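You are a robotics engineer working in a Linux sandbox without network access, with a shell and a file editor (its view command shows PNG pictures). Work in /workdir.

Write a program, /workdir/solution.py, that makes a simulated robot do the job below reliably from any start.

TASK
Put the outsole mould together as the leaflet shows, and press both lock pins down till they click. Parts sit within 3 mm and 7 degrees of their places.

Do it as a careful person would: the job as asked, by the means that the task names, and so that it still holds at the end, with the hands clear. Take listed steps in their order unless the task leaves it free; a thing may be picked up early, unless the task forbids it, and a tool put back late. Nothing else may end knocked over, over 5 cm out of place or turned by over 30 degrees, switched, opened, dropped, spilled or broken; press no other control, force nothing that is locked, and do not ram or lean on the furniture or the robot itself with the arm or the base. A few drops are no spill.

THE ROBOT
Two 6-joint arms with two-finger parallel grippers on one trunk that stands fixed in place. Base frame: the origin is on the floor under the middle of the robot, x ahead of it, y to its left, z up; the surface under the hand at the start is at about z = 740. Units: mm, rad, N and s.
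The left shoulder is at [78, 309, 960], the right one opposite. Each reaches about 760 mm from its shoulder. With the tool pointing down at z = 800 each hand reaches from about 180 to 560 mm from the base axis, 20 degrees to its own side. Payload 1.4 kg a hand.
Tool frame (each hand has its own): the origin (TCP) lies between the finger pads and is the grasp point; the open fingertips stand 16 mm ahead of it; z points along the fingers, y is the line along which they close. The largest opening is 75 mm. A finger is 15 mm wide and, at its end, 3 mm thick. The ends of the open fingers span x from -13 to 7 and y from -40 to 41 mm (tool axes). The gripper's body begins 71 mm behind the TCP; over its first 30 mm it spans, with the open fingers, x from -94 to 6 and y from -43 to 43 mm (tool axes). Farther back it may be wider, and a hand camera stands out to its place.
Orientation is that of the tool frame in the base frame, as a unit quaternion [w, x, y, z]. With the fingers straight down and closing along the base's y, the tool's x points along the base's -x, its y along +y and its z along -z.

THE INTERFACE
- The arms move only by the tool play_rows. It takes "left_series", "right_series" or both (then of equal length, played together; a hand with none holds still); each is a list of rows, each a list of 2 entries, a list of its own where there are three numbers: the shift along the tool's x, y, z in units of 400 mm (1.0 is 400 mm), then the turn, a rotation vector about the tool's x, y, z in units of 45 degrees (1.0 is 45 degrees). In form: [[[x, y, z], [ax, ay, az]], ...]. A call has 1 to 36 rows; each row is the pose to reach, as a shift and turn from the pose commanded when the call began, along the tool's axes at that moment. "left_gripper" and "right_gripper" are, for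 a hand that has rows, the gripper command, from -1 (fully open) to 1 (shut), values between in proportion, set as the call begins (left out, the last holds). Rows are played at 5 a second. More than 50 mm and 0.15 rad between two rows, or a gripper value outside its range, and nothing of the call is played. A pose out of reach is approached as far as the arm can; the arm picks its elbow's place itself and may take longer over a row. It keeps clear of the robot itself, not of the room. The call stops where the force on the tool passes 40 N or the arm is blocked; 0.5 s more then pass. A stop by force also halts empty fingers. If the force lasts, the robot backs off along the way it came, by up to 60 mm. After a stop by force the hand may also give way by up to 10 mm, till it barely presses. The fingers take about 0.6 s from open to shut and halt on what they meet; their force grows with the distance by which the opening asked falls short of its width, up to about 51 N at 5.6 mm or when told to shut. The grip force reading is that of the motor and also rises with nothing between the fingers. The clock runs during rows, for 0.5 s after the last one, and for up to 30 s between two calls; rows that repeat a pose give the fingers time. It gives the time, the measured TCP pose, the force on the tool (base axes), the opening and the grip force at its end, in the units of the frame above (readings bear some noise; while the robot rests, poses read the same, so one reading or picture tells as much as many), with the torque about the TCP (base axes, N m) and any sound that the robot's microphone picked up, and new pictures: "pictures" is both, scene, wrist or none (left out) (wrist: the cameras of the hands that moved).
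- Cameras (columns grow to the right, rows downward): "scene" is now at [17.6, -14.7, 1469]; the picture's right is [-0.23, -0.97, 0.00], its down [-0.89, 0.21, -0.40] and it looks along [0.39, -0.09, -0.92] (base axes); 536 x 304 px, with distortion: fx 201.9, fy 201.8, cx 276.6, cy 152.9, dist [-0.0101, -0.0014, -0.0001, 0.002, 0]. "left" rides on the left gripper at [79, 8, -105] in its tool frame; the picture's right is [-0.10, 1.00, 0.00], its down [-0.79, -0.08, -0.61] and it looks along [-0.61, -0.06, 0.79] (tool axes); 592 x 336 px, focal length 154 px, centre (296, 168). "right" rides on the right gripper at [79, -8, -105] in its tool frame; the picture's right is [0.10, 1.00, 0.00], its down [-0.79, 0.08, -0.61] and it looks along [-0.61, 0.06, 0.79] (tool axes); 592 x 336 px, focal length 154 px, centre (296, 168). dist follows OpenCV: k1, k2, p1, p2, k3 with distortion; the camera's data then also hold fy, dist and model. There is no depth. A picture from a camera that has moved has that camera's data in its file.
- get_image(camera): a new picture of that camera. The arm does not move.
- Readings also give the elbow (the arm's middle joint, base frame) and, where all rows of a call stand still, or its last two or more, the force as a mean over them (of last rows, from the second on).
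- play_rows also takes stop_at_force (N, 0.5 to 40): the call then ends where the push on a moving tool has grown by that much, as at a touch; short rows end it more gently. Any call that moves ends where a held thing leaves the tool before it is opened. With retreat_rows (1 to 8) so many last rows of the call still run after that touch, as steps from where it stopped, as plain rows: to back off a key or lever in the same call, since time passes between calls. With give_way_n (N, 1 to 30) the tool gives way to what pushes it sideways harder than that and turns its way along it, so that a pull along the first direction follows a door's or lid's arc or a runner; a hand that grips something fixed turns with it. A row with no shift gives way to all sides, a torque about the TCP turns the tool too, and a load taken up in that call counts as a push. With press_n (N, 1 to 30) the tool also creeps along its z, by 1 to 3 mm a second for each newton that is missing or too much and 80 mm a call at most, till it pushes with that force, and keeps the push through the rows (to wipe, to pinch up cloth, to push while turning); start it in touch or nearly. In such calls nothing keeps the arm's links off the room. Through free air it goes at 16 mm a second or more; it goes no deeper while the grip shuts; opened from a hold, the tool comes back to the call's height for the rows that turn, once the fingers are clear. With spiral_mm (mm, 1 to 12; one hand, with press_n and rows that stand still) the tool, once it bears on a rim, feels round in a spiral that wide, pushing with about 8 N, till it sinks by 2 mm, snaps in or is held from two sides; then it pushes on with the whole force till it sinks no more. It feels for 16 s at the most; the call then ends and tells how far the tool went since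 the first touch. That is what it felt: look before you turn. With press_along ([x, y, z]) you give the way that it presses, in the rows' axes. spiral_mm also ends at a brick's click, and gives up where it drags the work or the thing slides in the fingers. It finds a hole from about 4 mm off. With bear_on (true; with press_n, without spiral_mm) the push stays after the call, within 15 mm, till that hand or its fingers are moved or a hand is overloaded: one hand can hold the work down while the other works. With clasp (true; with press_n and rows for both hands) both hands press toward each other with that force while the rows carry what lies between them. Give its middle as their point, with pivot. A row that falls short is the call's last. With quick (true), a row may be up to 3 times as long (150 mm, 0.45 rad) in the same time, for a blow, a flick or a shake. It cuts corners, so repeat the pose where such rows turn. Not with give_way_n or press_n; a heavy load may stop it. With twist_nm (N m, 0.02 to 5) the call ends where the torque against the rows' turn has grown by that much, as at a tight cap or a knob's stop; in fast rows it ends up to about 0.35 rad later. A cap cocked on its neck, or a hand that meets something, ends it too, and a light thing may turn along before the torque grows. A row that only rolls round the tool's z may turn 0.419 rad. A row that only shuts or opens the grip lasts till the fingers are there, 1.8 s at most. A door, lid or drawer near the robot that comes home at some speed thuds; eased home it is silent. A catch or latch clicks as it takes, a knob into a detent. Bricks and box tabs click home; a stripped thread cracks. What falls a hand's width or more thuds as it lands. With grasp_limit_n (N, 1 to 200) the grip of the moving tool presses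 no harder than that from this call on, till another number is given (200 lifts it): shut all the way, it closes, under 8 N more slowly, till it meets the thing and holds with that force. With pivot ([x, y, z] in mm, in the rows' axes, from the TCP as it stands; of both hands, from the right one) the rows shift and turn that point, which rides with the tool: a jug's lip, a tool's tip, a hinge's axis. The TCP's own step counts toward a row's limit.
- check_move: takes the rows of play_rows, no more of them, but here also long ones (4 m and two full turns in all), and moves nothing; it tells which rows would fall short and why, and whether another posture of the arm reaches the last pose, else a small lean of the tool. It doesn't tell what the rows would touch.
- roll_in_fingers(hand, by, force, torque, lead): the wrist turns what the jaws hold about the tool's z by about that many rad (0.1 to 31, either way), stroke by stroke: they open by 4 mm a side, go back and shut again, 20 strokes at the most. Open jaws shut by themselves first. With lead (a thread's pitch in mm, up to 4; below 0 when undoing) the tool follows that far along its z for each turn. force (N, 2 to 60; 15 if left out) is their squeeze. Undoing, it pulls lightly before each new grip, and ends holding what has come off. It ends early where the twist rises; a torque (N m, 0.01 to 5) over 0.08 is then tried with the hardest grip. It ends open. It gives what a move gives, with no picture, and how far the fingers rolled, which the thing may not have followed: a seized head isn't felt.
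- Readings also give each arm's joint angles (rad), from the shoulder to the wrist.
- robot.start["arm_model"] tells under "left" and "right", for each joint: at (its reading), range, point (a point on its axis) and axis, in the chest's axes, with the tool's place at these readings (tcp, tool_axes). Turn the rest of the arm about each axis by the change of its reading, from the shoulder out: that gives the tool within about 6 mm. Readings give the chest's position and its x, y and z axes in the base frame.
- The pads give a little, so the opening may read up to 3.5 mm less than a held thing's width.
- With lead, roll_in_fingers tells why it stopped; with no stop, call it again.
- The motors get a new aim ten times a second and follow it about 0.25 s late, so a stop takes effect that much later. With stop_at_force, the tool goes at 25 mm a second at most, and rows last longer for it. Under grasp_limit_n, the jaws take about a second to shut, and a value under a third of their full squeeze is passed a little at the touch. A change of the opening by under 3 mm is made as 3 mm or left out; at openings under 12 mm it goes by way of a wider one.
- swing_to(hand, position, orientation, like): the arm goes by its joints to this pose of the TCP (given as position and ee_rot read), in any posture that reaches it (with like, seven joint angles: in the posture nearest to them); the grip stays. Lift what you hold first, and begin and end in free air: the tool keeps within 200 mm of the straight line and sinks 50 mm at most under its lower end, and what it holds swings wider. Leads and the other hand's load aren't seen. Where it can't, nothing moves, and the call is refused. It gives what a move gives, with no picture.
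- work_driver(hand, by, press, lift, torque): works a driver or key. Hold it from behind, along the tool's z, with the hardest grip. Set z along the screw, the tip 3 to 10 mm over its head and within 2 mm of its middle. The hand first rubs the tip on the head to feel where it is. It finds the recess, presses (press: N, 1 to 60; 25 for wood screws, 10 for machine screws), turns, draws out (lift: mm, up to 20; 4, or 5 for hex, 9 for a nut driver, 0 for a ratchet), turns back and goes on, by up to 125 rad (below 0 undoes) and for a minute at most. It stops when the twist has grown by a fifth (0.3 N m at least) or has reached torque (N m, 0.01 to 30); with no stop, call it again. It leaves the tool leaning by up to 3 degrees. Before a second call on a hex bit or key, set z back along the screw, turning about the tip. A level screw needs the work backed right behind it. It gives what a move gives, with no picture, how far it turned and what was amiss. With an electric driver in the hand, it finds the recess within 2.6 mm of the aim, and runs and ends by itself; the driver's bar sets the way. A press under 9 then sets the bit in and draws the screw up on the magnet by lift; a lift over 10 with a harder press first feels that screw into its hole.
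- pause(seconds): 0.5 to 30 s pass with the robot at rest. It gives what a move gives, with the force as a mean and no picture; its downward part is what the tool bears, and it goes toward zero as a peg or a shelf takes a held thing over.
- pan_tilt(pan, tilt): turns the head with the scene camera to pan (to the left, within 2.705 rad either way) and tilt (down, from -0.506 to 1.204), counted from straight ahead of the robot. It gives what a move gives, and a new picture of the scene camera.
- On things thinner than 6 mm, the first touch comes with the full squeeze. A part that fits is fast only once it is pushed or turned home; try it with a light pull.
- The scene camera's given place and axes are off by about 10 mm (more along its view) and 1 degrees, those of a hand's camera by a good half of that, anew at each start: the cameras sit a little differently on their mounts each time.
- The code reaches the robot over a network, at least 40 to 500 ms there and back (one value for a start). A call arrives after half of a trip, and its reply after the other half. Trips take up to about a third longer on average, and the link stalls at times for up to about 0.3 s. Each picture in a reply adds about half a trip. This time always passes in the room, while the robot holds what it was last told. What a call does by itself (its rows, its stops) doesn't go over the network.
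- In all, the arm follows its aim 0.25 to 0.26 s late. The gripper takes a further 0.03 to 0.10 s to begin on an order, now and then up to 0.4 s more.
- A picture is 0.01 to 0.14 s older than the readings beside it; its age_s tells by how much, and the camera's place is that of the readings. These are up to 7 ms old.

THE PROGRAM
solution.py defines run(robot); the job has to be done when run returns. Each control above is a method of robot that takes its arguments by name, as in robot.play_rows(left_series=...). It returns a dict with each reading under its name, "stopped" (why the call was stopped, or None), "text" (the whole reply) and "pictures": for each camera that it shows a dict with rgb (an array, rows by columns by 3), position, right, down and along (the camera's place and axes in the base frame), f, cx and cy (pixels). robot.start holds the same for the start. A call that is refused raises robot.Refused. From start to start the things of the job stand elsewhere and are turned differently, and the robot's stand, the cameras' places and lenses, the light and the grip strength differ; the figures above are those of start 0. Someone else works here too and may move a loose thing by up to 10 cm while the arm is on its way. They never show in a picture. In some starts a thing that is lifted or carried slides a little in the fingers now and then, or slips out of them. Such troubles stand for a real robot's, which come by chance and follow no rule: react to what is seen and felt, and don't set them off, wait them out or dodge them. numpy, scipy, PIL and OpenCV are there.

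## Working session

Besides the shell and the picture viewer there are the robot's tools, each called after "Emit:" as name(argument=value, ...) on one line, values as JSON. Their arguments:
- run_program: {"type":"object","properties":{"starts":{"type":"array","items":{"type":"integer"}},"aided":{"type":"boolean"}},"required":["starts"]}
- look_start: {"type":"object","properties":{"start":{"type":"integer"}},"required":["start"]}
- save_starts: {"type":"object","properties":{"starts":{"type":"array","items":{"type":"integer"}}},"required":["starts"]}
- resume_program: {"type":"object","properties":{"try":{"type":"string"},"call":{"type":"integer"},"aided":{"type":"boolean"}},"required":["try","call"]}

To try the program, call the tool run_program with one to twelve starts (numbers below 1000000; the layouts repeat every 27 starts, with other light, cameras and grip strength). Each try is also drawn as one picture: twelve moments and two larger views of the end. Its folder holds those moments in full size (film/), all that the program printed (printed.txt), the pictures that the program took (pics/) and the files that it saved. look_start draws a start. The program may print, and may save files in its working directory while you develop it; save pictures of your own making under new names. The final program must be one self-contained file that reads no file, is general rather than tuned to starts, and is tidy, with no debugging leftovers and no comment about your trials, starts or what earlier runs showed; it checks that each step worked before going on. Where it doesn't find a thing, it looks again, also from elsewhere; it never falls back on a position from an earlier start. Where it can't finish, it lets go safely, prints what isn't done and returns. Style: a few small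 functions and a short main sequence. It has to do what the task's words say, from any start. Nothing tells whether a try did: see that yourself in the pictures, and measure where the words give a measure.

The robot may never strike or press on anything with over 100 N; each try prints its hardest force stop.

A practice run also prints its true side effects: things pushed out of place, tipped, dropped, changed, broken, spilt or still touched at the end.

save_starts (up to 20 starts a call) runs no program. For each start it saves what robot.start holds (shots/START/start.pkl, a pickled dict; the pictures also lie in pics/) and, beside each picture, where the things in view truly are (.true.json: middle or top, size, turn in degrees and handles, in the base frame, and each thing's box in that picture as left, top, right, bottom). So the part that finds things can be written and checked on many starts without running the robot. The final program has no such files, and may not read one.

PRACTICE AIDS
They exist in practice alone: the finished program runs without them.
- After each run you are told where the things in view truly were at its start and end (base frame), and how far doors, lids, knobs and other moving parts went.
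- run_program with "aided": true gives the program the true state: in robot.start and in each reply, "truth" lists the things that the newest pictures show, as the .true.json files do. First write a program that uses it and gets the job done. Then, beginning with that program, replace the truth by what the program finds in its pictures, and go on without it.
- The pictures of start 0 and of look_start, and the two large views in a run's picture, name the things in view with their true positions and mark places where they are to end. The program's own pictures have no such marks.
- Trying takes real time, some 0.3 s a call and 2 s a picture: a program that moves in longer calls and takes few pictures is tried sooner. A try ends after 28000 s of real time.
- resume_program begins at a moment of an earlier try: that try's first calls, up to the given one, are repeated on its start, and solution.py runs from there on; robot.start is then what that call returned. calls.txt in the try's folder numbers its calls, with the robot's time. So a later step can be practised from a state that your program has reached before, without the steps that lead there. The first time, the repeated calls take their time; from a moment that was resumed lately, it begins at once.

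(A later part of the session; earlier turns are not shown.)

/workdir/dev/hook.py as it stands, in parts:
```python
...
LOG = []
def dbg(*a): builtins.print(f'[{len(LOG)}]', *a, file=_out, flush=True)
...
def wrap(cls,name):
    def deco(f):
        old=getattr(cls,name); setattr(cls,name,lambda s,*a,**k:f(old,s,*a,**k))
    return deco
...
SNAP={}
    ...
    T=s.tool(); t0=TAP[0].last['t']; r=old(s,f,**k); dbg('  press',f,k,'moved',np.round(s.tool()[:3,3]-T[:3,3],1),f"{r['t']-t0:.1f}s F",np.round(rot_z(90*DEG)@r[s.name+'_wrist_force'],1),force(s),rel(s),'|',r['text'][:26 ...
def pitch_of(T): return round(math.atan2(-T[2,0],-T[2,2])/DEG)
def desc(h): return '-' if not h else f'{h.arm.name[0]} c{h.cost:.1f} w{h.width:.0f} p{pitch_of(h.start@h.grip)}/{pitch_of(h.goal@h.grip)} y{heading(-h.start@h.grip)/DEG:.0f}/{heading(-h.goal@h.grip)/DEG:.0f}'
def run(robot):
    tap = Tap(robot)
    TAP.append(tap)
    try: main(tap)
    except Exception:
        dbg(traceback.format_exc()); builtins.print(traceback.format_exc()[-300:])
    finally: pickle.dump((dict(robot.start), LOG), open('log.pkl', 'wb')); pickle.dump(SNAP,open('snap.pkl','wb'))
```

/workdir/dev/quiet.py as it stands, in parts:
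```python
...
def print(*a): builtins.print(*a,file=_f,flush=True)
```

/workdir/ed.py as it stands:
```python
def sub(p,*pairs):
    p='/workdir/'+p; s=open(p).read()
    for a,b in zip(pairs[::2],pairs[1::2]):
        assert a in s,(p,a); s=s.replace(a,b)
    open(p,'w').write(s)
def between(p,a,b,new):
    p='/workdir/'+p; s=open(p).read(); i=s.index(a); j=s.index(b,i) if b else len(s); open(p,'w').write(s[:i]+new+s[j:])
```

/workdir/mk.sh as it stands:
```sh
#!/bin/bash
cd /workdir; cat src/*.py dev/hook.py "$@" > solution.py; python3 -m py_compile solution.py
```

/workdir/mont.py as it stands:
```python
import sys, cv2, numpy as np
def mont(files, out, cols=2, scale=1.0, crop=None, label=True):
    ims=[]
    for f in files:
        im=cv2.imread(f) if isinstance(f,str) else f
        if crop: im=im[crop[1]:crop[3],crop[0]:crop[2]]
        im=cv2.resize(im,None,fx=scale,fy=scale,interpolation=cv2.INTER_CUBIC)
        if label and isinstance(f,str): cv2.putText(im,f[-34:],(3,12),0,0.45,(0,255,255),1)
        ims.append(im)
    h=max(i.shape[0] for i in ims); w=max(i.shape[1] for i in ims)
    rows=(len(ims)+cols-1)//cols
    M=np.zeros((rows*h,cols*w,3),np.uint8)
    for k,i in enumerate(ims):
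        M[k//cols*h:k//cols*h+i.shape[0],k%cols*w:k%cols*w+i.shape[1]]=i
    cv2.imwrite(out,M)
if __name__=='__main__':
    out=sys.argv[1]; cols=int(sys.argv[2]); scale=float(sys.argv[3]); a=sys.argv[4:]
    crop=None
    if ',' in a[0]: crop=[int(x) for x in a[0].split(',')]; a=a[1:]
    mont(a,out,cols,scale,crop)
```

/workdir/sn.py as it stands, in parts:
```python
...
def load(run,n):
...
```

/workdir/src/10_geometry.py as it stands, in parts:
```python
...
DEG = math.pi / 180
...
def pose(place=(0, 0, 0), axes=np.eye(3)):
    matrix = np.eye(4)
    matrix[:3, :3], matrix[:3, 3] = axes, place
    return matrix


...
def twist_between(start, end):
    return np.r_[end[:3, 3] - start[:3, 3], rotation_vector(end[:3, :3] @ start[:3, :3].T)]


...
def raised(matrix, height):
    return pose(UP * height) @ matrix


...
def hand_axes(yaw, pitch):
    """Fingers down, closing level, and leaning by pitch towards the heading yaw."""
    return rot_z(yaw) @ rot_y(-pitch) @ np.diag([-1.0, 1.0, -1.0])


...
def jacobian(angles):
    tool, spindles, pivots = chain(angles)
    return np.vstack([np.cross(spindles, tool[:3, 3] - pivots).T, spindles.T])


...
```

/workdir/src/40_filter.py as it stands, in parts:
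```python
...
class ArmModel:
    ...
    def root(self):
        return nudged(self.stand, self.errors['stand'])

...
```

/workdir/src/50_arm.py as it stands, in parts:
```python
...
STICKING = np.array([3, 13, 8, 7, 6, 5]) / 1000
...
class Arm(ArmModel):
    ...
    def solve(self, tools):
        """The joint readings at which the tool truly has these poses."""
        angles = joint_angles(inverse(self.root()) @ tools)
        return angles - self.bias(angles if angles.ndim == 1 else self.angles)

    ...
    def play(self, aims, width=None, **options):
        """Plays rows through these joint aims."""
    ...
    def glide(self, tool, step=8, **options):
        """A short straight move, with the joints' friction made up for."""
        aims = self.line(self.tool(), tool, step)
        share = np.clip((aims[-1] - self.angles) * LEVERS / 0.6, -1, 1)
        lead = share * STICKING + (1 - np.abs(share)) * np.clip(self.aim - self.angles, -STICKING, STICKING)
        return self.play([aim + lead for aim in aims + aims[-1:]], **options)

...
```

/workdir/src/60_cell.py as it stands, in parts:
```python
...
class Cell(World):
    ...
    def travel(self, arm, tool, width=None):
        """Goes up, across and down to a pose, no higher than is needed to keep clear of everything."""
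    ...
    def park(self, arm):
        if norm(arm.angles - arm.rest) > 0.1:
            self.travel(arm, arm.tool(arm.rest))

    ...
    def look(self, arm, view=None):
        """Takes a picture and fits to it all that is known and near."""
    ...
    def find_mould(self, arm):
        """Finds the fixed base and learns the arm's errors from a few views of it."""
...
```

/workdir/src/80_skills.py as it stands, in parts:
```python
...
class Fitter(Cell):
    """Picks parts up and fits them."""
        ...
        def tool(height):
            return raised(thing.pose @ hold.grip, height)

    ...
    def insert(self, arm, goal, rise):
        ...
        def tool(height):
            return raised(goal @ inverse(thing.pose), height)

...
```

```bash
cd /workdir && sed -n '/=====/,$p' runs/016_start13/out.txt | cut -c1-420 | head -70
```

```text
[60] ===== stamp r c3.5 w11 p20/20 y90/135 stamp [435.  -27.6  -0. ] yaw 0.3 up [-0. -0.] true err [-0.   2.4  0.5] yaw 33 tilt 0
[62] look r [438. -34.  63.] inn [-0.  -0.   1.2] base:90 arch:68 fille:79 heel:95 ball:79 stamp:83 | 
[63]   glide err [ 1.7 -1.6 -0.5] [-0.4 -0.  -0. ] F [ 0.5 -0.   2.2] T [436.5 -33.7  45.4] w 23.5
[64] look r [436. -34.  46.] inn [-0.6 -0.   0.7] base:89 arch:72 fille:78 toe:95 heel:99 ball:80 stamp:84 | 
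[65]   glide err [ 0.2 -1.9 -1.1] [-0.3  0.  -0.1] F [-0.2 -0.9  0.7] T [435.  -34.   44.9] w 23.5
[66] look r [435. -34.  45.] inn [-0.  -0.4  0.1] base:90 arch:72 fille:79 toe:99 heel:97 ball:81 stamp:74 | 
[67]   glide err [-0.  -1.9 -1.4] [-0.3  0.1 -0. ] F [-1.2 -2.5  1.3] T [434.9 -34.   44.5] w 23.5
[68] look r [435. -34.  45.] inn [0.3 0.3 0.1] base:89 arch:73 fille:77 toe:95 heel:95 ball:87 stamp:83 | 
[69]   glide err [ 0.7 -1.1 -0.2] [-0.4 -0.1 -0.2] F [-0.9 -0.4  2.1] T [435.8 -33.2  27.7] w 23.5
[70] look r [435. -33.  28.] inn [-0.3 -0.3 -0.1] base:91 arch:71 fille:75 toe:91 heel:99 ball:78 stamp:82 | 
[71]   grip 0 moved [-0.4 -0.1 -0.5] gf 59.1 F [0.8 0.6 1.6] T [435.1 -33.6  27.2] w 10.7
[72] look r [435. -34.  27.] inn [0.1 0.1 0. ] base:89 arch:73 fille:76 heel:98 ball:85 stamp:88 | T [435.2 -33.5  27.2] w 10.7 | stamp [434.9 -27.3   0. ] r [ 0.  -0.1 92.8]
[73]   glide err [-0.4 -1.3 -0.4] [-0.3  0.   0.1] F [ 0.3 -0.2 -2.7] T [434.9 -34.9  56.8] w 10.7 | stamp [434.5 -28.8  29.6] r [-0.2  0.2 92.9]
[74] look r [435. -35.  57.] inn [-0.2 -0.2 -0.1] base:89 arch:69 fille:78 heel:88 ball:88 stamp:92 | T [434.7 -35.1  56.7] w 10.7 | stamp [434.3 -28.7  29.4] r [-0.1  0.1 93. ]
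[76] look r [-9. -5. 72.] inn [-0.2  0.1 -1.7] base:87 lid:40 rack:76 frame:83 stamp:92 | T [-9.4 -5.4 72.2] w 10.7 | stamp [-14.5  -0.4  44.8] r [  1.3  -0.7 135.4]
[77]   glide err [-3.3  0.   3.2] [0.4 0.4 0.3] F [ 3.8 -4.3  1.1] T [-9.4 -4.5 57.7] w 10.7 | stamp [-14.3   0.2  30.2] r [  0.7  -0.2 135.3]
[78] look r [-9. -5. 58.] inn [-0.1 -0.7 -0.1] base:86 lid:32 rack:76 frame:78 stamp:93 | T [-9.5 -5.2 57.6] w 10.7 | stamp [-14.5  -0.4  29.9] r [  0.9  -0.3 135.3]
[79]   glide err [-1.7 -1.9 -0. ] [0.1 0.1 0.3] F [ 3.3 -3.1  1.5] T [-7.8 -6.5 54.8] w 10.7 | stamp [-12.6  -1.9  27. ] r [  0.2  -0.1 135.3]
[80] look r [-8. -6. 55.] inn [-0.2  0.   0.1] base:88 lid:29 rack:69 frame:76 stamp:93 | T [-8.  -6.5 54.9] w 10.7 | stamp [-13.   -1.7  27. ] r [  0.4  -0.3 135.4]
[81]   glide err [-0.8 -2.9 -1.9] [-0.2 -0.3  0.4] F [ 3.3 -5.4 -0.1] T [-6.7 -7.5 53.1] w 10.7 | stamp [-11.5  -3.   25.1] r [ -0.4   0.1 135.4]
[82] look r [-6. -7. 53.] inn [ 0.5  0.3 -0.1] base:86 lid:30 rack:80 frame:79 stamp:65 | T [-6.2 -7.3 53. ] w 10.7 | stamp [-11.   -2.7  25. ] r [ -0.3  -0.1 135.5]
[83]   glide err [-0.5 -1.2  4.6] [0.2 0.1 0.3] F [-1.  -0.8  3.5] T [-6.4 -5.9 50.6] w 10.7 | stamp [-11.3  -1.2  22.6] r [  0.2  -0.2 135.3]
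[84] look r [-7. -6. 50.] inn [-0.3  0.1 -0.2] base:87 lid:35 rack:80 frame:76 stamp:70 | T [-6.8 -5.7 50.3] w 10.7 | stamp [-11.8  -1.   22.3] r [  0.4  -0.3 135.4]
[86]   press 8 {'spiral_mm': 4} moved [-1.6 -0.6 -0.2] 17.8s F [-1.9  3.4 10. ] [-3.5  3.5  1.6] T [-8.4 -6.3 50.1] w 10.7 | stamp [-14.9   0.8  23. ] r [  6.8  -4.  133.8] | t: 224.4 left_position: [263.4, 438.7, 967.0] left_ee_rot: [0.03, -0.292, 0.956, 0.012] left_wrist_force: [1.1, 0.8, 0.5] left_mean force: [1.39, 0.8, 0.32] left_torque: [0.0, 0.02, -0.03] left_width: 75.0 left_grasp_force: 0.0 left_joint angles
[87] look r [-8. -6. 50.] inn [ 0.8  0.6 -0.3] base:83 lid:36 rack:58 frame:75 stamp:93 | T [-7.6 -5.7 49.9] w 10.7 | stamp [-14.2   1.5  22.7] r [  6.9  -4.2 133.8]
[88]   glide err [-3.3 -0.4  6.2] [0.9 0.6 0.2] F [ 5.9 -6.6  2.6] T [-9.2 -5.  50. ] w 10.7 | stamp [-14.4   0.   22. ] r [  1.1  -0.7 135.2]
[89] look r [-9. -5. 50.] inn [0.3 0.  0.3] base:88 lid:33 rack:67 frame:75 stamp:85 | T [-8.9 -5.  50.3] w 10.7 | stamp [-14.2   0.1  22.3] r [  1.2  -1.  135.3]
[91]   press 8 {'spiral_mm': 4} moved [-0.5  0.4  0.1] 18.1s F [-2.   2.3  9.4] [ 2.1 -3.1  0.6] T [-9.4 -4.6 50.4] w 10.7 | stamp [-16.3   2.5  23.3] r [  7.5  -4.1 134.3] | t: 246.9 left_position: [263.3, 438.7, 967.1] left_ee_rot: [0.031, -0.292, 0.956, 0.012] left_wrist_force: [2.1, 0.4, -0.3] left_mean force: [1.04, 0.62, 0.16] left_torque: [-0.03, 0.01, -0.02] left_width: 75.0 left_grasp_force: 0.1 left_joint a
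[92] look r [-10.  -5.  50.] inn [-0.2 -0.2 -0.6] base:83 lid:41 rack:72 frame:75 stamp:91 | T [-9.6 -4.8 49.9] w 10.7 | stamp [-16.6   2.5  22.6] r [  7.6  -4.3 134.5]
[93]   glide err [-5.  -0.   6.5] [0.9 0.6 0.4] F [ 6.2 -7.   1. ] T [-10.8  -4.7  50.3] w 10.7 | stamp [-16.1   0.4  22.2] r [  1.2  -0.7 135.4]
[94] look r [-11.  -5.  50.] inn [ 0.1 -0.1  0.1] base:89 lid:28 rack:79 frame:75 stamp:92 | T [-10.7  -4.7  50.4] w 10.7 | stamp [-16.    0.3  22.3] r [  1.1  -1.  135.6]
[96]   press 8 {'spiral_mm': 4} moved [-0.2  0.4 -0.2] 18.3s F [-2.2  3.1  9.8] [ 2.7 -2.5  0.7] T [-10.9  -4.3  50.3] w 10.7 | stamp [-18.    2.9  23.1] r [  7.8  -4.4 134.4] | t: 269.6 left_position: [263.3, 438.7, 967.2] left_ee_rot: [0.031, -0.292, 0.956, 0.012] left_wrist_force: [1.5, -0.3, 0.8] left_mean force: [0.84, 0.51, 0.17] left_torque: [0.0, 0.01, -0.03] left_width: 75.0 left_grasp_force: 0.1 left_joint 
[97] look r [-11.  -5.  50.] inn [-0.3 -0.3 -0.4] base:83 lid:39 rack:66 frame:74 stamp:86 | T [-11.2  -4.7  49.9] w 10.7 | stamp [-18.4   2.7  22.6] r [  7.9  -4.5 134.4]
[98]   grip 18.7 moved [0. 0. 0.] gf 0.1 F [ 1.  -0.2 -0.3] T [-11.2  -4.7  49.9] w 18.7
[99]   glide err [ 0.1 -0.5 -2.2] [-0.3 -0.1 -0. ] F [ 1.9 -0.6 -1.5] T [-11.1  -5.2  77.7] w 18.7
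[101] look r [-11.  -6.  78.] inn [ 0.  -0.1  0.4] base:86 lid:51 rack:77 frame:85 stamp:88 | 
[101] placed stamp [-18.6   2.6  22.6] yaw 135.0 up [ 4.9 -5.7] true err [-2.7  2.6  0. ] yaw 75 tilt 0
[101] ===== arch r c7.1 w37 p20/20 y-147/90 arch [214.1  24.1  -0.1] yaw 123.0 up [-0.4  0.1] true err [-2.1  3.4 -0.1] yaw 125 tilt 0
[103] look r [215.  29.  65.] inn [-0.7  0.7  0.9] base:87 arch:92 fille:84 ball:97 frame:78 | 
[104]   glide err [ 0.3 -1.9 -0.1] [-0.1 -0.1  0.1] F [ 0.1 -2.8  1.3] T [217.2  24.   38.9] w 48.7
[105] look r [217.  24.  38.] inn [-0.1 -0.2 -1. ] base:85 arch:88 fille:79 ball:95 frame:100 | 
[106]   glide err [-0.6 -1.5 -1.7] [-0.5 -0.1  0.1] F [-0.7  2.2 -0.4] T [216.3  24.3  37.2] w 48.7
[107] look r [216.  25.  37.] inn [0.2 0.8 0.2] base:86 arch:87 fille:91 ball:98 frame:100 | 
[108]   glide err [-0.1  0.1  0.4] [-0.2  0.  -0.1] F [-1.8 -0.2  1.9] T [216.8  25.9  21.4] w 48.7
[109] look r [217.  26.  22.] inn [-0.   0.1  0.4] base:77 arch:89 fille:74 ball:96 | 
[110]   grip 0 moved [-0.1  0.5  0. ] gf 59.2 F [-1.2  3.1  2.1] T [216.6  26.5  21.8] w 35.9
[111] look r [217.  26.  22.] inn [ 0.1 -0.1  0. ] base:86 arch:87 fille:80 ball:96 | T [216.7  26.5  21.8] w 35.9 | arch [213.4  25.1   0.2] r [ -0.9  -0.8 122.7]
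[112]   glide err [-0.1 -0.7 -4.3] [-0.4 -0.1  0.1] F [-0.6 -1.4 -2.3] T [216.6  25.8  47.5] w 35.9 | arch [213.4  24.2  25.9] r [ -1.3  -0.4 122.9]
[113] look r [217.  26.  47.] inn [-0.   0.5 -0.1] base:89 arch:90 fille:89 ball:93 frame:100 | T [216.6  26.3  47.4] w 35.9 | arch [213.5  25.1  26.1] r [ -1.   -0.9 122.5]
[115] look r [-10.  -2.  79.] inn [ 0.5 -0.1 -1.4] base:91 lid:70 rack:79 arch:66 ball:0 frame:73 stamp:79 | T [-10.5  -1.7  78.8] w 35.9 | arch [-9.7  1.6 57.8] r [ 0.   0.1 -0.2]
[116]   glide err [ 1.6 -0.8  3.3] [-0.  -0.2 -0.1] F [-3.8  4.8  3.7] T [-10.2  -4.2  65.3] w 35.9 | arch [-9.3 -0.8 44.3] r [-0.  -0.2 -0.1]
[117] look r [-10.  -4.  65.] inn [-0.   0.2 -0.1] base:89 lid:60 rack:79 arch:67 frame:61 stamp:47 | T [-10.3  -4.   65.2] w 35.9 | arch [-9.3 -0.9 44.5] r [-0.  -0.4 -0.4]
[118]   glide err [ 1.2 -0.7  3.5] [-0.  -0.4 -0.1] F [-4.9  5.2  3.5] T [-10.6  -3.8  65.2] w 35.9 | arch [-9.7 -0.7 44.5] r [-0.  -0.4 -0.1]
[119] look r [-10.  -4.  65.] inn [ 0.2  0.1 -0.2] base:88 lid:62 rack:79 arch:65 frame:82 stamp:43 | T [-10.5  -3.7  65. ] w 35.9 | arch [-9.4 -0.9 44.5] r [-0.  -0.6 -0.3]
[120]   glide err [ 1.6 -0.8  3. ] [-0.  -0.4  0.1] F [-4.2  4.7  1.8] T [-10.2  -3.7  64.6] w 35.9 | arch [-9.3 -0.8 44. ] r [-0.  -0.4  0.1]
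[121] look r [-11.  -4.  65.] inn [-0.4 -0.1  0.5] base:88 lid:61 rack:81 arch:65 frame:76 stamp:63 | T [-10.6  -3.8  65. ] w 35.9 | arch [-9.6 -1.2 44.6] r [-0.1 -0.6 -0.1]
[122]   glide err [ 1.8 -1.3  6.3] [ 0.2 -0.4  0.1] F [-1.5  1.   5.4] T [-10.   -4.   64.3] w 35.9 | arch [-9.1 -1.2 43.9] r [ 0.2 -0.4  0.1]
[123] look r [-11.  -4.  65.] inn [-0.5  0.3  0.7] base:87 lid:54 rack:79 arch:65 frame:79 stamp:49 | T [-10.6  -3.7  65. ] w 35.9 | arch [-9.7 -1.1 44.7] r [ 0.1 -0.3 -0. ]
[125]   press 8 {'spiral_mm': 4} moved [-1.9  0.3 -1.7] 17.4s F [-1.9  2.2 10.9] [ 1.3 -1.6  1.9] T [-12.4  -3.3  63.3] w 35.9 | arch [-14.1   1.5  43.5] r [6.6 7.  0.1] | t: 330.8 left_position: [263.3, 438.7, 967.4] left_ee_rot: [0.032, -0.293, 0.955, 0.012] left_wrist_force: [0.2, 0.2, -0.1] left_mean force: [0.41, 0.14, 0.19] left_torque: [0.04, 0.03, 0.0] left_width: 75.0 left_grasp_force: 0.2 left_joint angles:
[126] look r [-12.  -3.  64.] inn [0.8 0.8 0.5] base:83 lid:25 rack:74 arch:69 frame:67 stamp:0 | T [-11.7  -2.6  63.8] w 35.9 | arch [-13.3   2.1  44.1] r [ 6.5  6.9 -0.1]
[127]   glide err [-1.8  2.2  7.9] [0.7 0.9 0.1] F [ 7.5 -4.7  1.8] T [-13.6  -0.2  65.1] w 35.9 | arch [-13.1   2.4  45. ] r [0.7 0.9 0.1]
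[128] look r [-14.  -0.  65.] inn [-0.1 -0.2 -0.3] base:89 lid:49 rack:78 arch:69 frame:84 stamp:17 | T [-13.7  -0.4  64.9] w 35.9 | arch [-13.1   2.1  44.8] r [0.6 0.8 0. ]
[130]   press 8 {'spiral_mm': 4} moved [-0.3  0.6 -1.4] 18.0s F [-2.2  2.  10.6] [ 5.2 -5.7  1.5] T [-14.    0.2  63.5] w 35.9 | arch [-15.4   4.9  43.9] r [6.7 6.6 0.2] | t: 353.2 left_position: [263.3, 438.7, 967.4] left_ee_rot: [0.033, -0.293, 0.955, 0.013] left_wrist_force: [0.6, 0.9, 0.4] left_mean force: [0.32, 0.1, 0.15] left_torque: [0.01, -0.01, -0.03] left_width: 75.0 left_grasp_force: 0.2 left_joint angles
[131] look r [-14.   0.  64.] inn [0.2 0.1 0.3] base:84 lid:27 rack:73 arch:71 frame:77 stamp:1 | T [-13.8   0.3  63.8] w 35.9 | arch [-15.2   4.8  44.2] r [6.5 6.5 0.2]
[132]   glide err [-2.9  4.   7.2] [1.1 1.  0.1] F [ 5.9 -5.1  1.3] T [-14.7   1.8  64.5] w 35.9 | arch [-14.3   4.4  44.5] r [1.1 1.  0.1]
[133] look r [-15.   2.  65.] inn [-0.5 -0.3  0.2] base:91 lid:44 rack:78 arch:69 frame:80 stamp:0 | T [-15.2   1.5  64.7] w 35.9 | arch [-14.7   4.   44.8] r [1.  0.9 0.1]
[134] STOPPED stopped in row 5 (right hand): it sank and bears again, or is held from two sides; the commanded pose is now the measured one
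[135]   press 8 {'spiral_mm': 4} moved [-6.9  5.2 -9.9] 9.2s F [-0.5 -0.4  1. ] [-0.2  0.5 -0.4] T [-22.1   6.7  54.8] w 35.9 | arch [-22.7  10.   35. ] r [3.4 4.1 0.6] | t: 367.0 left_position: [263.3, 438.7, 967.3] left_ee_rot: [0.033, -0.293, 0.955, 0.013] left_wrist_force: [-0.1, -0.3, 0.5] left_mean force: [0.25, 0.17, 0.04] left_torque: [-0.01, 0.01, -0.01] left_width: 75.0 left_grasp_force: 0.0 left_joint angl
[136] look r [-22.   7.  55.] inn [-0.3 -0.1 -0.3] base:90 lid:11 rack:73 arch:69 frame:98 stamp:0 | T [-22.5   6.7  54.5] w 35.9 | arch [-23.    9.8  34.8] r [3.2 4.  0.5]
[137]   grip 43.9 moved [0. 0. 0.] gf 0.1 F [-0.3 -0.8  0.5] T [-22.5   6.7  54.5] w 43.9
```

```bash
cd /workdir && python3 - <<'EOF'
import pickle
st,L=pickle.load(open('runs/016_start13/log.pkl','rb'))
for n in (84,85,133): print(L[n][0],L[n][2]['stopped'],L[n][2]['text'][-900:],'\n')
print(L[84][2].keys())
EOF
sed -n '/===== heel/,$p' runs/016_start13/out.txt | cut -c1-250 | grep -v "look r" | head -60; cat core.py
```

```text
play_rows None 8.7, 967.0]
left_ee_rot: [0.03, -0.292, 0.956, 0.012]
left_wrist_force: [1.1, 0.8, 0.5]
left_mean force: [1.39, 0.8, 0.32]
left_torque: [0.0, 0.02, -0.03]
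left_width: 75.0
left_grasp_force: 0.0
left_joint angles: [-0.595, 0.01, 0.0, 1.859, 1.208, 1.576, -0.002]
left_elbow: [78.9, 313.1, 1224.0]
right_position: [441.2, 66.2, 787.4]
right_ee_rot: [0.186, -0.336, 0.921, 0.063]
right_wrist_force: [3.4, 1.9, 10.0]
right_mean force: [-0.18, -1.07, 9.52]
right_torque: [0.01, 0.01, 0.06]
right_width: 10.7
right_grasp_force: 60.0
right_joint angles: [0.771, 0.976, 0.0, 1.166, 0.607, 1.606, 0.065]
right_elbow: [231.0, -134.0, 1108.0]
right joints allow a turn about the tool's z of: [1.92, -2.094]
the right tool went since the first touch: [0.1, 0.8, -0.5]
chest position: [-0.2, -0.1, 960.1]
chest axes: [[1.0, 0.0, 0.0002], [0.0, 1.0, 0.0001], [-0.0002, -0.0001, 1.0]]
head pan, tilt: [0.398, 0.991] 

swing_to None t: 225.3
left_position: [263.4, 438.7, 967.0]
left_ee_rot: [0.03, -0.292, 0.956, 0.012]
left_wrist_force: [1.0, 0.5, 0.4]
left_torque: [0.03, 0.02, -0.01]
left_width: 75.0
left_grasp_force: 0.2
left_joint angles: [-0.593, 0.01, 0.0, 1.859, 1.208, 1.576, -0.002]
left_elbow: [78.9, 313.1, 1224.0]
right_position: [442.8, 66.2, 788.8]
right_ee_rot: [0.187, -0.335, 0.921, 0.064]
right_wrist_force: [3.5, 3.5, 1.6]
right_torque: [0.03, -0.06, 0.02]
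right_width: 10.7
right_grasp_force: 60.4
right_joint angles: [0.77, 0.974, 0.0, 1.164, 0.607, 1.607, 0.066]
right_elbow: [231.0, -134.0, 1108.0]
chest position: [-0.1, -0.0, 960.1]
chest axes: [[1.0, 0.0, 0.0001], [0.0, 1.0, 0.0], [-0.0001, 0.0, 1.0]]
head pan, tilt: [0.398, 0.991] 

play_rows stopped in row 5 (right hand): it sank and bears again, or is held from two sides; the commanded pose is now the measured one , 0.17, 0.04]
left_torque: [-0.01, 0.01, -0.01]
left_width: 75.0
left_grasp_force: 0.0
left_joint angles: [-0.595, 0.007, 0.0, 1.861, 1.206, 1.576, 0.0]
left_elbow: [78.0, 312.0, 1224.1]
right_position: [458.3, 80.2, 794.4]
right_ee_rot: [0.21, 0.016, 0.977, 0.038]
right_wrist_force: [-0.4, 0.5, 1.0]
right_mean force: [-0.8, -0.8, 7.83]
right_torque: [0.06, -0.05, 0.01]
right_width: 35.9
right_grasp_force: 59.5
right_joint angles: [0.782, 1.056, 0.0, 0.983, 0.747, 1.815, 0.77]
right_elbow: [236.9, -123.9, 1090.0]
right joints allow a turn about the tool's z of: [1.222, -2.967]
the right tool went since the first touch: [4.4, 6.8, -10.1]
chest position: [0.0, -0.0, 960.1]
chest axes: [[1.0, 0.0, 0.0], [0.0, 1.0, 0.0], [0.0, 0.0, 1.0]]
head pan, tilt: [0.398, 0.991]
stopped in row 5 (right hand): it sank and bears again, or is held from two sides; the commanded pose is now the measured one 

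dict_keys(['stopped', 'text', 't', 'left_position', 'left_ee_rot', 'left_wrist_force', 'left_mean force', 'left_torque', 'left_width', 'left_grasp_force', 'left_joint angles', 'left_elbow', 'right_position', 'right_ee_rot', 'right_wrist_force', 'right_mean force', 'right_torque', 'right_width', 'right_grasp_force', 'right_joint angles', 'right_elbow', "right joints allow a turn about the tool's z of", 'the right tool went since the first touch', 'chest position', 'chest axes', 'head pan, tilt', 'truth', 'pictures'])
[140] ===== heel r c8.7 w5 p25/25 y-171/105 heel [343.2  70.2   0.1] yaw 84.4 up [-0.   0.2] true err [-1.   3.3  0.1] yaw 84 tilt 0
[143]   glide err [ 0.2 -3.5 -2.6] [-0.6 -0.1  0.3] F [-0.6 -2.2  0.2] T [349.2  67.8  48.6] w 16.9
[145]   glide err [-0.2  1.  -0.7] [0.2 0.1 0.1] F [ 0.1 -5.5 -0.7] T [348.7  72.3  50.5] w 16.9
[147]   glide err [0.4 1.1 1. ] [ 0.3  0.  -0.1] F [-0.2 -3.4  2.1] T [349.2  72.4  34.3] w 16.9
[149]   grip 0 moved [-0.3 -0.1  0.2] gf 60.4 F [ 0.1 -2.6  1.6] T [349.1  72.3  33.8] w 3.5
[151]   glide err [-0.1 -3.1 -4.2] [-0.6  0.  -0.1] F [ 0.   0.1 -1.3] T [349.1  69.4  59.7] w 3.6 | heel [341.8  68.1  26.6] r [-1.  -0.1 82.6]
[155]   glide err [-1.5  2.8  7.8] [ 1.   0.5 -0.1] F [ 4.6 -2.4  2.3] T [-51.8  -5.3  82. ] w 3.6 | heel [-54.3   3.4  49. ] r [ 1.   0.5 -0.1]
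[157]   glide err [-3.2  5.4  8.3] [ 1.7  0.9 -0.3] F [-5.5  4.8  4.6] T [-53.5  -2.9  82.4] w 3.6 | heel [-56.3   6.4  49.6] r [ 1.7  0.9 -0.3]
[159]   glide err [-2.9  6.   7.8] [ 1.9  0.7 -0.4] F [-2.8  2.   3.9] T [-53.1  -2.4  82. ] w 3.6 | heel [-55.8   7.1  49.2] r [ 1.9  0.7 -0.4]
[161]   glide err [-3.1  6.   6.5] [ 1.8  0.6 -0.5] F [-5.3  4.3  3.2] T [-53.3  -2.4  81.6] w 3.6 | heel [-56.    7.1  48.7] r [ 1.8  0.6 -0.5]
[164]   press 8 {'spiral_mm': 4} moved [0.3 1.  0. ] 18.0s F [-3.3  1.9 10.2] [ 2.  -1.7  2. ] T [-53.2  -1.8  81.7] w 3.6 | heel [-58.4  10.2  49.8] r [6.3 4.3 1.1] | t: 428.8 left_position: [263.3, 438.7, 967.4] left_ee_rot: [0.033, -0.293, 0.955, 
[166]   glide err [-3.9  2.4  6.6] [ 1.   0.8 -0. ] F [ 6.6 -4.9  0.8] T [-53.9  -6.1  82.4] w 3.9 | heel [-56.9   3.   49.3] r [ 1.   0.8 -0. ]
[169]   press 8 {'spiral_mm': 4} moved [-2.2  5.6 -1.5] 18.8s F [-2.8  2.   8.3] [ 4.6 -4.3  1.6] T [-56.   -0.4  80.7] w 3.6 | heel [-62.   12.2  49.1] r [ 6.8  6.  -0.4] | t: 452.0 left_position: [263.3, 438.6, 967.4] left_ee_rot: [0.033, -0.293, 0
[171]   glide err [-4.2  2.7  4.9] [1.  0.9 0.2] F [ 6.6 -5.9  0.7] T [-54.1  -6.1  81.7] w 3.9 | heel [-57.3   3.2  48.6] r [1.  0.9 0.2]
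[174]   press 8 {'spiral_mm': 4} moved [-1.7  3.  -0.5] 18.3s F [-4.3  3.2  8.4] [-6.1  4.3  2.6] T [-56.1  -2.9  81.7] w 3.9 | heel [-62.   10.3  50.3] r [ 7.5  6.  -1. ] | t: 475.3 left_position: [263.3, 438.6, 967.4] left_ee_rot: [0.033, -0.293, 0
[176]   grip 11.9 moved [-0.1 -0.4 -0.4] gf 0.0 F [ 2.3 -1.6  0. ] T [-55.9  -3.6  80.9] w 11.8
[177]   glide err [ 0.7 -0.8 -4.3] [-0.4 -0.4  0. ] F [-0.2 -0.8 -2.6] T [-55.3  -4.4 106.7] w 11.8
[179] placed heel [-62.9  10.2  50.7] yaw -1.0 up [ 5.6 -7.5] true err [-7.7 13.8 20.6] yaw -9 tilt 20
[179] ===== ball r c5.8 w33 p15/15 y-153/90 ball [233.7 -54.3   0.2] yaw 116.6 up [-0.4 -0.2] true err [-2.1  2.8  0.2] yaw 117 tilt 0
[182]   glide err [-1.1 -2.5 -0.9] [-0.1 -0.3  0.2] F [-0.2 -0.9  0.9] T [235.6 -55.4  38.1] w 45.8
[184]   glide err [ 0.4 -2.7 -1.7] [-0.4 -0.4  0. ] F [ 1.1 -3.9  0.1] T [237.  -55.5  37.2] w 45.8
[186]   glide err [-1.3 -1.  -0.3] [0.  0.1 0.3] F [-1.4 -0.3 -1.5] T [235.4 -53.8  38.6] w 45.8
[188]   glide err [-0.4 -0.8 -1. ] [0.1 0.1 0.2] F [-1.   0.6  2.3] T [236.2 -53.7  19.9] w 45.8
[190]   grip 0 moved [ 0.2 -0.6 -0.7] gf 59.4 F [-0.1  0.3  2.3] T [236.6 -54.4  19.1] w 33.0
[192]   glide err [ 0.4 -2.1 -2.3] [-0.2 -0.1  0. ] F [ 0.2 -0.2 -3. ] T [236.9 -56.4  46.8] w 33.0 | ball [234.9 -57.5  27.8] r [ -1.4  -1.4 116.5]
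[196]   glide err [ 1.9 -2.2 -4.1] [-0.6 -0.4 -0.2] F [ 5.  -4.6  0.7] T [26.6 -5.1 55.9] w 33.0 | ball [27.  -2.4 36.9] r [-0.6 -0.4 -0.2]
[198]   glide err [ 2.8 -2.7 -7.8] [-0.7 -0.4  0.2] F [-3.4  4.1 -0.9] T [27.4 -5.5 52. ] w 33.0 | ball [27.8 -2.9 33.2] r [-0.7 -0.4  0.2]
[200]   glide err [ 0.3 -0.6 -3.8] [-0.4  0.  -0. ] F [-3.7  3.3 -2.2] T [25.  -3.3 55.8] w 33.0 | ball [25.2 -0.7 37.2] r [-0.4  0.  -0. ]
[202]   glide err [ 2.2 -1.5 -3.6] [-0.3 -0.  -0.1] F [ 1.2 -1.2  0. ] T [26.9 -4.1 45.7] w 33.0 | ball [27.2 -1.6 27. ] r [-0.3 -0.  -0.1]
[203]   glide err [1.4 0.  1.6] [-0.   0.1 -0.1] F [ 2.7 -1.4  0.9] T [26.1 -2.6 43.8] w 33.0 | ball [26.3  0.  25.1] r [-0.   0.1 -0.1]
[204]   glide err [0.  0.1 4.2] [0.1 0.2 0. ] F [ 3.1 -2.   2.3] T [24.6 -2.6 43.9] w 33.0 | ball [24.8  0.1 25.2] r [0.1 0.2 0. ]
[206]   grip 41.0 moved [-0.5 -0.7 -2.2] gf 0.1 F [ 4.5 -4.1  0.5] T [24.5 -3.2 41.5] w 41.0
[207]   glide err [ 0.7 -1.2 -3.7] [-0.5 -0.4  0. ] F [ 3.6 -3.  -0.6] T [25.2 -4.3 67.8] w 41.0
[209] placed ball [25.   0.1 24.7] yaw -0.2 up [0.7 2.9] true err [-1.9  3.2  1.7] yaw 0 tilt 0
[209] ===== toe - toe [389.5 143.3   0.1] yaw 5.0 up [-0.1  0.2] true err [-0.5  5.5  0.1] yaw 5 tilt 0
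[209] Traceback (most recent call last):
  File "solution.py", line 1390, in run
    try: main(tap)
         ~~~~^^^^^
  File "solution.py", line 1400, in main
    c.pick(t,h); c.insert(h.arm,h.goal,rise); c.release(h.arm); dbg('placed',show(t))
    ~~~~~~^^^^^
  File "solution.py", line 1240, in pick
    arm, thing.pose = hold.arm, hold.start
                      ^^^^^^^^
AttributeError: 'NoneType' object has no attribute 'arm'

import glob,pickle,sys,time
for f in sorted(glob.glob('/workdir/src/*.py')): exec(compile(open(f).read(),f,'exec'))
from mont import mont
np.set_printoptions(precision=2,suppress=True,linewidth=190)
def drawview(world,view,things,scale=2,gain=1.3,meas=False):
    im=cv2.resize(np.clip(view.rgb[...,::-1]*gain,0,255).astype(np.uint8),None,fx=scale,fy=scale,interpolation=cv2.INTER_CUBIC)
    for t in things:
        rows,tones=world.visible_edges(view,t) if t else world.finger_edges(view)
        if not len(rows): continue
        px=view.pixels(rows[:,0]); r,n,o,c,s=world.measure(view,t,world.covariance,0)
        for (x,y),oo,cc in zip(px,o,c):
            cv2.circle(im,(int(((x+.5)*scale-.5)*16),int(((y+.5)*scale-.5)*16)),12,(0,255,0) if cc>.3 and abs(oo)<1 else (0,0,255),-1,cv2.LINE_AA,4)
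    return im
def robot2world(B): return pose((0,0,-740),rot_z(90*DEG))@pose((-B[0],-B[1]-12,0))
```

```bash
cd /workdir && python3 - <<'EOF'
import sys; sys.path.insert(0,'/workdir')
from ed import *
sub('dev/hook.py','''def pitch_of(T)''','''KIN=[]
@wrap(Arm,'read')
def _(old,s,r):
    old(s,r); KIN.append((len(LOG),s.name,getattr(s,'aim',s.angles).copy(),s.angles.copy(),np.r_[r[s.name+'_wrist_force'],r[s.name+'_torque']],r.get(s.name+'_mean force'),r['t']))
def pitch_of(T)''',"pickle.dump(SNAP,open('snap.pkl','wb'))","pickle.dump(SNAP,open('snap.pkl','wb')); pickle.dump(KIN,open('kin.pkl','wb'))")
EOF
cat > dev/e6.py <<'EOF'
def main(robot):
    c=Fitter(robot); c.park(c.arms[1]); a=c.arms[0]; c.find_mould(a); rng=np.random.default_rng(0)
    for P in (pose((-10,-30,60),hand_axes(120*DEG,20*DEG)),pose((110,-20,70),hand_axes(90*DEG,40*DEG))):
        c.travel(a,P,0); c.look(a)
        for hold,n,hi,lo in ((2,17,1.8,0.5),(1,34,2.2,0.6),(3,11,1.6,0.6),(2,8,1.6,0.6)):
            E=[]; I=[]
            for k in range(6):
                q=a.solve(pose(rng.uniform(-3,3,3))@P)
                amp=np.linspace(hi,lo,n)*(-1)**np.arange(n)
                a.play([q+x*STICKING for x in amp for _ in range(hold)]+[q]); a.direction=np.zeros(6)
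                E.append(a.angles-q); T=a.tool()
                if hold==2 and n==17: c.look(a); I.append(twist_between(T,a.tool())[:3])
            E=np.array(E); X=E@(a.root()[:3,:3]@jacobian(q)[:3]).T
            dbg('DITHER',hold,n,'mean',np.round(E.mean(0)*1000,1),'sd',np.round(E.std(0)*1000,1),'xyz mean',X.mean(0),'sd',X.std(0),'inn',np.std(I,0) if I else '')
        # slow creep in one direction per joint: step sizes
        for j in (0,1,2,3):
            q=a.aim.copy(); S=[]
            for k in list(range(0,14))+list(range(14,-14,-2)):
                d=np.zeros(6); d[j]=k*STICKING[j]/5; a.play([q+d]); S.append((round(d[j]*1000,1),round((a.angles-q)[j]*1000,1)))
            dbg('CREEP',j,' '.join(f'{x}:{y}' for x,y in S)); a.play([q])
    P=pose((-60,-45,52),hand_axes(120*DEG,20*DEG)); c.travel(a,P,0); c.look(a)
    for d in (8,12,16,22,30,22,12,0):
        a.glide(raised(P,-d)); a.play([a.aim]*4)
EOF
./mk.sh dev/e6.py
```

```text
(no output)
```

Emit:
run_program(starts=[13])

```text
start 13: the program ran to its end; ended at 651 s after 350 calls; force stops 0; side effects: none; picture: runs/017_start13/film.png
truly, at the start (base frame, mm): heel tread plate middle [601.0, -267.0, 752.0], turned -9.0 degrees; arch tread plate middle [470.0, -153.0, 747.0], turned 35.0 degrees; ball tread plate middle [393.0, -174.0, 747.0], turned 27.0 degrees; toe tread plate middle [587.0, -328.0, 747.0], turned -85.0 degrees; size stamp middle [420.0, -373.0, 750.0], turned -57.0 degrees; heel filler middle [533.0, -230.0, 745.0], turned -147.0 degrees; mould frame middle [304.0, 60.0, 751.0], turned -108.0 degrees; mould lid middle [436.0, 504.0, 755.0], turned 169.0 degrees; guide pin middle [517.0, 385.0, 782.0], turned -90.0 degrees; air vent middle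 [303.0, 385.0, 776.0], turned -90.0 degrees; guide pin middle [477.0, 385.0, 782.0], turned -90.0 degrees; air vent middle [269.0, 385.0, 776.0], turned -90.0 degrees; pouring bush middle [343.0, 385.0, 779.0], turned -90.0 degrees; lock pin middle [246.0, 510.0, 750.0], turned -167.0 degrees; lock pin middle [607.0, 340.0, 750.0], turned 18.0 degrees
truly, at the end (base frame, mm): heel tread plate middle [601.0, -267.0, 752.0], turned -9.0 degrees; arch tread plate middle [470.0, -153.0, 747.0], turned 35.0 degrees; ball tread plate middle [393.0, -174.0, 747.0], turned 27.0 degrees; toe tread plate middle [587.0, -328.0, 747.0], turned -85.0 degrees; size stamp middle [420.0, -373.0, 750.0], turned -57.0 degrees; heel filler middle [533.0, -230.0, 745.0], turned -147.0 degrees; mould frame middle [304.0, 60.0, 751.0], turned -108.0 degrees; mould lid middle [436.0, 504.0, 755.0], turned 169.0 degrees; guide pin middle [517.0, 385.0, 782.0], turned -90.0 degrees; air vent middle [303.0, 385.0, 776.0], turned -90.0 degrees; guide pin middle [477.0, 385.0, 782.0], turned -90.0 degrees; air vent middle [269.0, 385.0, 776.0], turned -90.0 degrees; pouring bush middle [343.0, 385.0, 779.0], turned -90.0 degrees; lock pin middle [246.0, 510.0, 750.0], turned -167.0 degrees; lock pin middle [607.0, 340.0, 750.0], turned 18.0 degrees; mould leaflet middle [694.0, 43.0, 873.0], turned -104.0 degrees
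```

```bash
cd /workdir && grep -E "DITHER|CREEP|glide" runs/017_start13/out.txt | cut -c1-420; cat > t13.py <<'EOF'
from sn import *
K=pickle.load(open(sys.argv[1]+'/kin.pkl','rb')); D=[];T=[]
for n,name,aim,q,W,mf,t in K:
    if name!='right' or n<3: continue
    J=jacobian(q); J[:3]/=1000; D.append(q-aim); T.append(J.T@W)
D=np.array(D);T=np.array(T)
for j in range(6):
    A=np.c_[D[:,j],np.ones(len(D))]; k=np.linalg.lstsq(A,T[:,j],rcond=None)[0]; print(j,k,'res',(A@k-T[:,j]).std().round(3),'sd',T[:,j].std().round(3),D[:,j].std().round(4))
import matplotlib; matplotlib.use('Agg'); import matplotlib.pyplot as plt
f,ax=plt.subplots(2,3,figsize=(13,7))
for j in range(6): ax.flat[j].scatter(D[:,j]*1000,T[:,j],c=np.arange(len(D)),s=8)
plt.savefig('v/a.png')
EOF
python3 t13.py runs/017_start13
```

```text
[32] DITHER 2 17 mean [-0.5  4.8 -2.   3.3  0.6  0.5] sd [2.9 3.3 5.1 4.1 2.6 2.7] xyz mean [ 0.77 -0.56 -1.95] sd [1.15 1.25 2.22] inn [0.5  0.5  0.28]
[44] DITHER 1 34 mean [-0.2  2.8  5.1 -2.3  0.4  0.5] sd [1.4 3.4 4.1 3.9 2.  2.1] xyz mean [ 1.06 -0.99 -2.71] sd [1.27 0.76 1.63] inn 
[50] DITHER 3 11 mean [-0.2  0.3  4.3  1.4  1.  -0.1] sd [1.6 3.2 7.1 3.7 1.5 2.2] xyz mean [ 1.19 -1.22 -1.37] sd [0.85 1.56 1.41] inn 
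[56] DITHER 2 8 mean [ 0.7  2.9  4.4 -0.4 -0.3  1.2] sd [1.2 2.5 4.1 1.8 1.8 3.2] xyz mean [ 0.98 -1.41 -2.68] sd [0.99 0.78 1.13] inn 
[84] CREEP 0 0.0:2.8 0.6:0.8 1.2:0.8 1.8:2.8 2.4:2.8 3.0:2.8 3.6:2.8 4.2:2.8 4.8:2.8 5.4:2.8 6.0:2.8 6.6:2.8 7.2:3.8 7.8:3.8 8.4:3.8 7.2:3.8 6.0:3.8 4.8:3.8 3.6:2.8 2.4:2.8 1.2:-1.2 0.0:2.8 -1.2:0.8 -2.4:-1.2 -3.6:-1.2 -4.8:-1.2 -6.0:0.8 -7.2:-1.2
[113] CREEP 1 0.0:6.4 2.6:5.4 5.2:6.4 7.8:6.4 10.4:6.4 13.0:6.4 15.6:6.4 18.2:6.4 20.8:6.4 23.4:6.4 26.0:15.4 28.6:15.4 31.2:15.4 33.8:22.4 36.4:20.4 31.2:22.4 26.0:20.4 20.8:20.4 15.6:20.4 10.4:20.4 5.2:17.4 0.0:17.4 -5.2:12.4 -10.4:10.4 -15.6:-5.6 -20.8:-8.6 -26.0:-10.6 -31.2:-15.6
[142] CREEP 2 0.0:15.7 1.6:15.7 3.2:15.7 4.8:17.7 6.4:17.7 8.0:15.7 9.6:17.7 11.2:22.7 12.8:36.7 14.4:36.7 16.0:36.7 17.6:40.7 19.2:40.7 20.8:49.7 22.4:49.7 19.2:47.7 16.0:36.7 12.8:38.7 9.6:28.7 6.4:29.7 3.2:26.7 0.0:17.7 -3.2:17.7 -6.4:15.7 -9.6:15.7 -12.8:8.7 -16.0:3.7 -19.2:-6.3
[171] CREEP 3 0.0:-5.0 1.4:-7.0 2.8:-7.0 4.2:-7.0 5.6:-11.0 7.0:-11.0 8.4:-11.0 9.8:-2.0 11.2:-2.0 12.6:-2.0 14.0:-2.0 15.4:9.0 16.8:9.0 18.2:9.0 19.6:9.0 16.8:9.0 14.0:9.0 11.2:9.0 8.4:9.0 5.6:9.0 2.8:-2.0 0.0:-2.0 -2.8:-2.0 -5.6:-2.0 -8.4:-12.0 -11.2:-12.0 -14.0:-12.0 -16.8:-19.0
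[192] DITHER 2 17 mean [-1.3 -2.5 14.5 -1.7  0.  -0.1] sd [0.7 1.6 2.8 3.  1.5 1.9] xyz mean [ 3.52 -3.32 -2.94] sd [0.92 0.6  0.89] inn [0.28 0.27 0.28]
[204] DITHER 1 34 mean [-1.9 -3.8 13.5 -4.5  0.4  0.7] sd [1.4 3.  2.9 3.2 1.1 2.6] xyz mean [ 2.86 -2.25 -1.88] sd [0.97 0.81 0.82] inn 
[210] DITHER 3 11 mean [-0.6 -3.4 13.6  0.7  0.4  3.2] sd [1.3 2.3 3.9 3.  2.3 3.1] xyz mean [ 3.09 -3.55 -2.51] sd [1.06 1.01 1.25] inn 
[216] DITHER 2 8 mean [-0.5 -5.7 14.  -1.8  0.6 -0.9] sd [0.8 1.4 6.  3.1 1.4 2. ] xyz mean [ 2.73 -3.02 -1.44] sd [1.29 1.44 1.49] inn 
[244] CREEP 0 0.0:-0.3 0.6:-0.3 1.2:-0.3 1.8:0.7 2.4:0.7 3.0:0.7 3.6:0.7 4.2:0.7 4.8:2.7 5.4:2.7 6.0:2.7 6.6:2.7 7.2:4.7 7.8:4.7 8.4:4.7 7.2:4.7 6.0:4.7 4.8:0.7 3.6:2.7 2.4:2.7 1.2:0.7 0.0:0.7 -1.2:-0.3 -2.4:-0.3 -3.6:-2.3 -4.8:-2.3 -6.0:-4.3 -7.2:-4.3
[273] CREEP 1 0.0:-3.6 2.6:-3.6 5.2:-3.6 7.8:-3.6 10.4:-3.6 13.0:-3.6 15.6:-2.6 18.2:-0.6 20.8:-0.6 23.4:8.4 26.0:8.4 28.6:11.4 31.2:13.4 33.8:13.4 36.4:16.4 31.2:18.4 26.0:18.4 20.8:18.4 15.6:18.4 10.4:16.4 5.2:13.4 0.0:2.4 -5.2:2.4 -10.4:-2.6 -15.6:-9.6 -20.8:-16.6 -26.0:-23.6 -31.2:-26.6
[302] CREEP 2 0.0:12.3 1.6:12.3 3.2:12.3 4.8:14.3 6.4:17.3 8.0:16.3 9.6:17.3 11.2:17.3 12.8:17.3 14.4:17.3 16.0:17.3 17.6:23.3 19.2:23.3 20.8:26.3 22.4:26.3 19.2:26.3 16.0:26.3 12.8:26.3 9.6:24.3 6.4:17.3 3.2:17.3 0.0:16.3 -3.2:9.3 -6.4:5.3 -9.6:0.3 -12.8:0.3 -16.0:-6.7 -19.2:-8.7
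[331] CREEP 3 0.0:8.2 1.4:8.2 2.8:8.2 4.2:8.2 5.6:8.2 7.0:8.2 8.4:19.2 9.8:19.2 11.2:19.2 12.6:19.2 14.0:19.2 15.4:19.2 16.8:19.2 18.2:19.2 19.6:26.2 16.8:26.2 14.0:22.2 11.2:22.2 8.4:22.2 5.6:22.2 2.8:22.2 0.0:10.2 -2.8:8.2 -5.6:0.2 -8.4:-3.8 -11.2:-3.8 -14.0:-3.8 -16.8:-5.8
[335]   glide err [2.6 3.4 4.4] [ 0.4  0.5 -0.4] F [ 2.7 -1.1  2.1] T [-57.4 -41.6  48.4] w 0.0
[337]   glide err [3.  3.4 7.8] [ 0.4  0.4 -0.3] F [ 1.1 -1.4  3.1] T [-57.  -41.6  47.8] w 0.0
[339]   glide err [ 3.   3.1 11.3] [ 0.3  0.4 -0.3] F [ 4.5 -3.   4.9] T [-57.  -41.9  47.3] w 0.0
[341]   glide err [ 2.8  2.1 16.7] [ 0.3  0.3 -0.2] F [-0.5  1.1  7.4] T [-57.2 -42.9  46.7] w 0.0
[343]   glide err [ 2.4  2.5 24.8] [ 0.6  0.6 -0.1] F [-0.4  0.2 10.3] T [-57.6 -42.5  46.8] w 0.0
[345]   glide err [ 2.7  2.3 16.6] [ 0.5  0.4 -0.1] F [ 7.2 -5.1  4.5] T [-57.3 -42.7  46.6] w 0.0
[347]   glide err [2.4 2.6 7.9] [ 0.5  0.5 -0.1] F [ 4.3 -2.1  2.3] T [-57.6 -42.4  47.9] w 0.0
[349]   glide err [ 5.2  0.2 -0.7] [-0.2 -0.3 -0.2] F [ 5.2 -4.  -1.2] T [-54.8 -44.8  51.3] w 0.0
0 [14.6   0.02] res 0.269 sd 0.273 0.0032
1 [34.23  0.24] res 0.649 sd 0.784 0.0128
2 [12.65  0.03] res 0.971 sd 0.978 0.0094
3 [-7.01  0.17] res 0.703 sd 0.705 0.0079
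4 [ 3.54 -0.01] res 0.107 sd 0.108 0.0025
5 [ 1.47 -0.02] res 0.068 sd 0.068 0.0036Traceback (most recent call last):
  File "/workdir/t13.py", line 9, in <module>
    import matplotlib; matplotlib.use('Agg'); import matplotlib.pyplot as plt
    ^^^^^^^^^^^^^^^^^
ModuleNotFoundError: No module named 'matplotlib'
```

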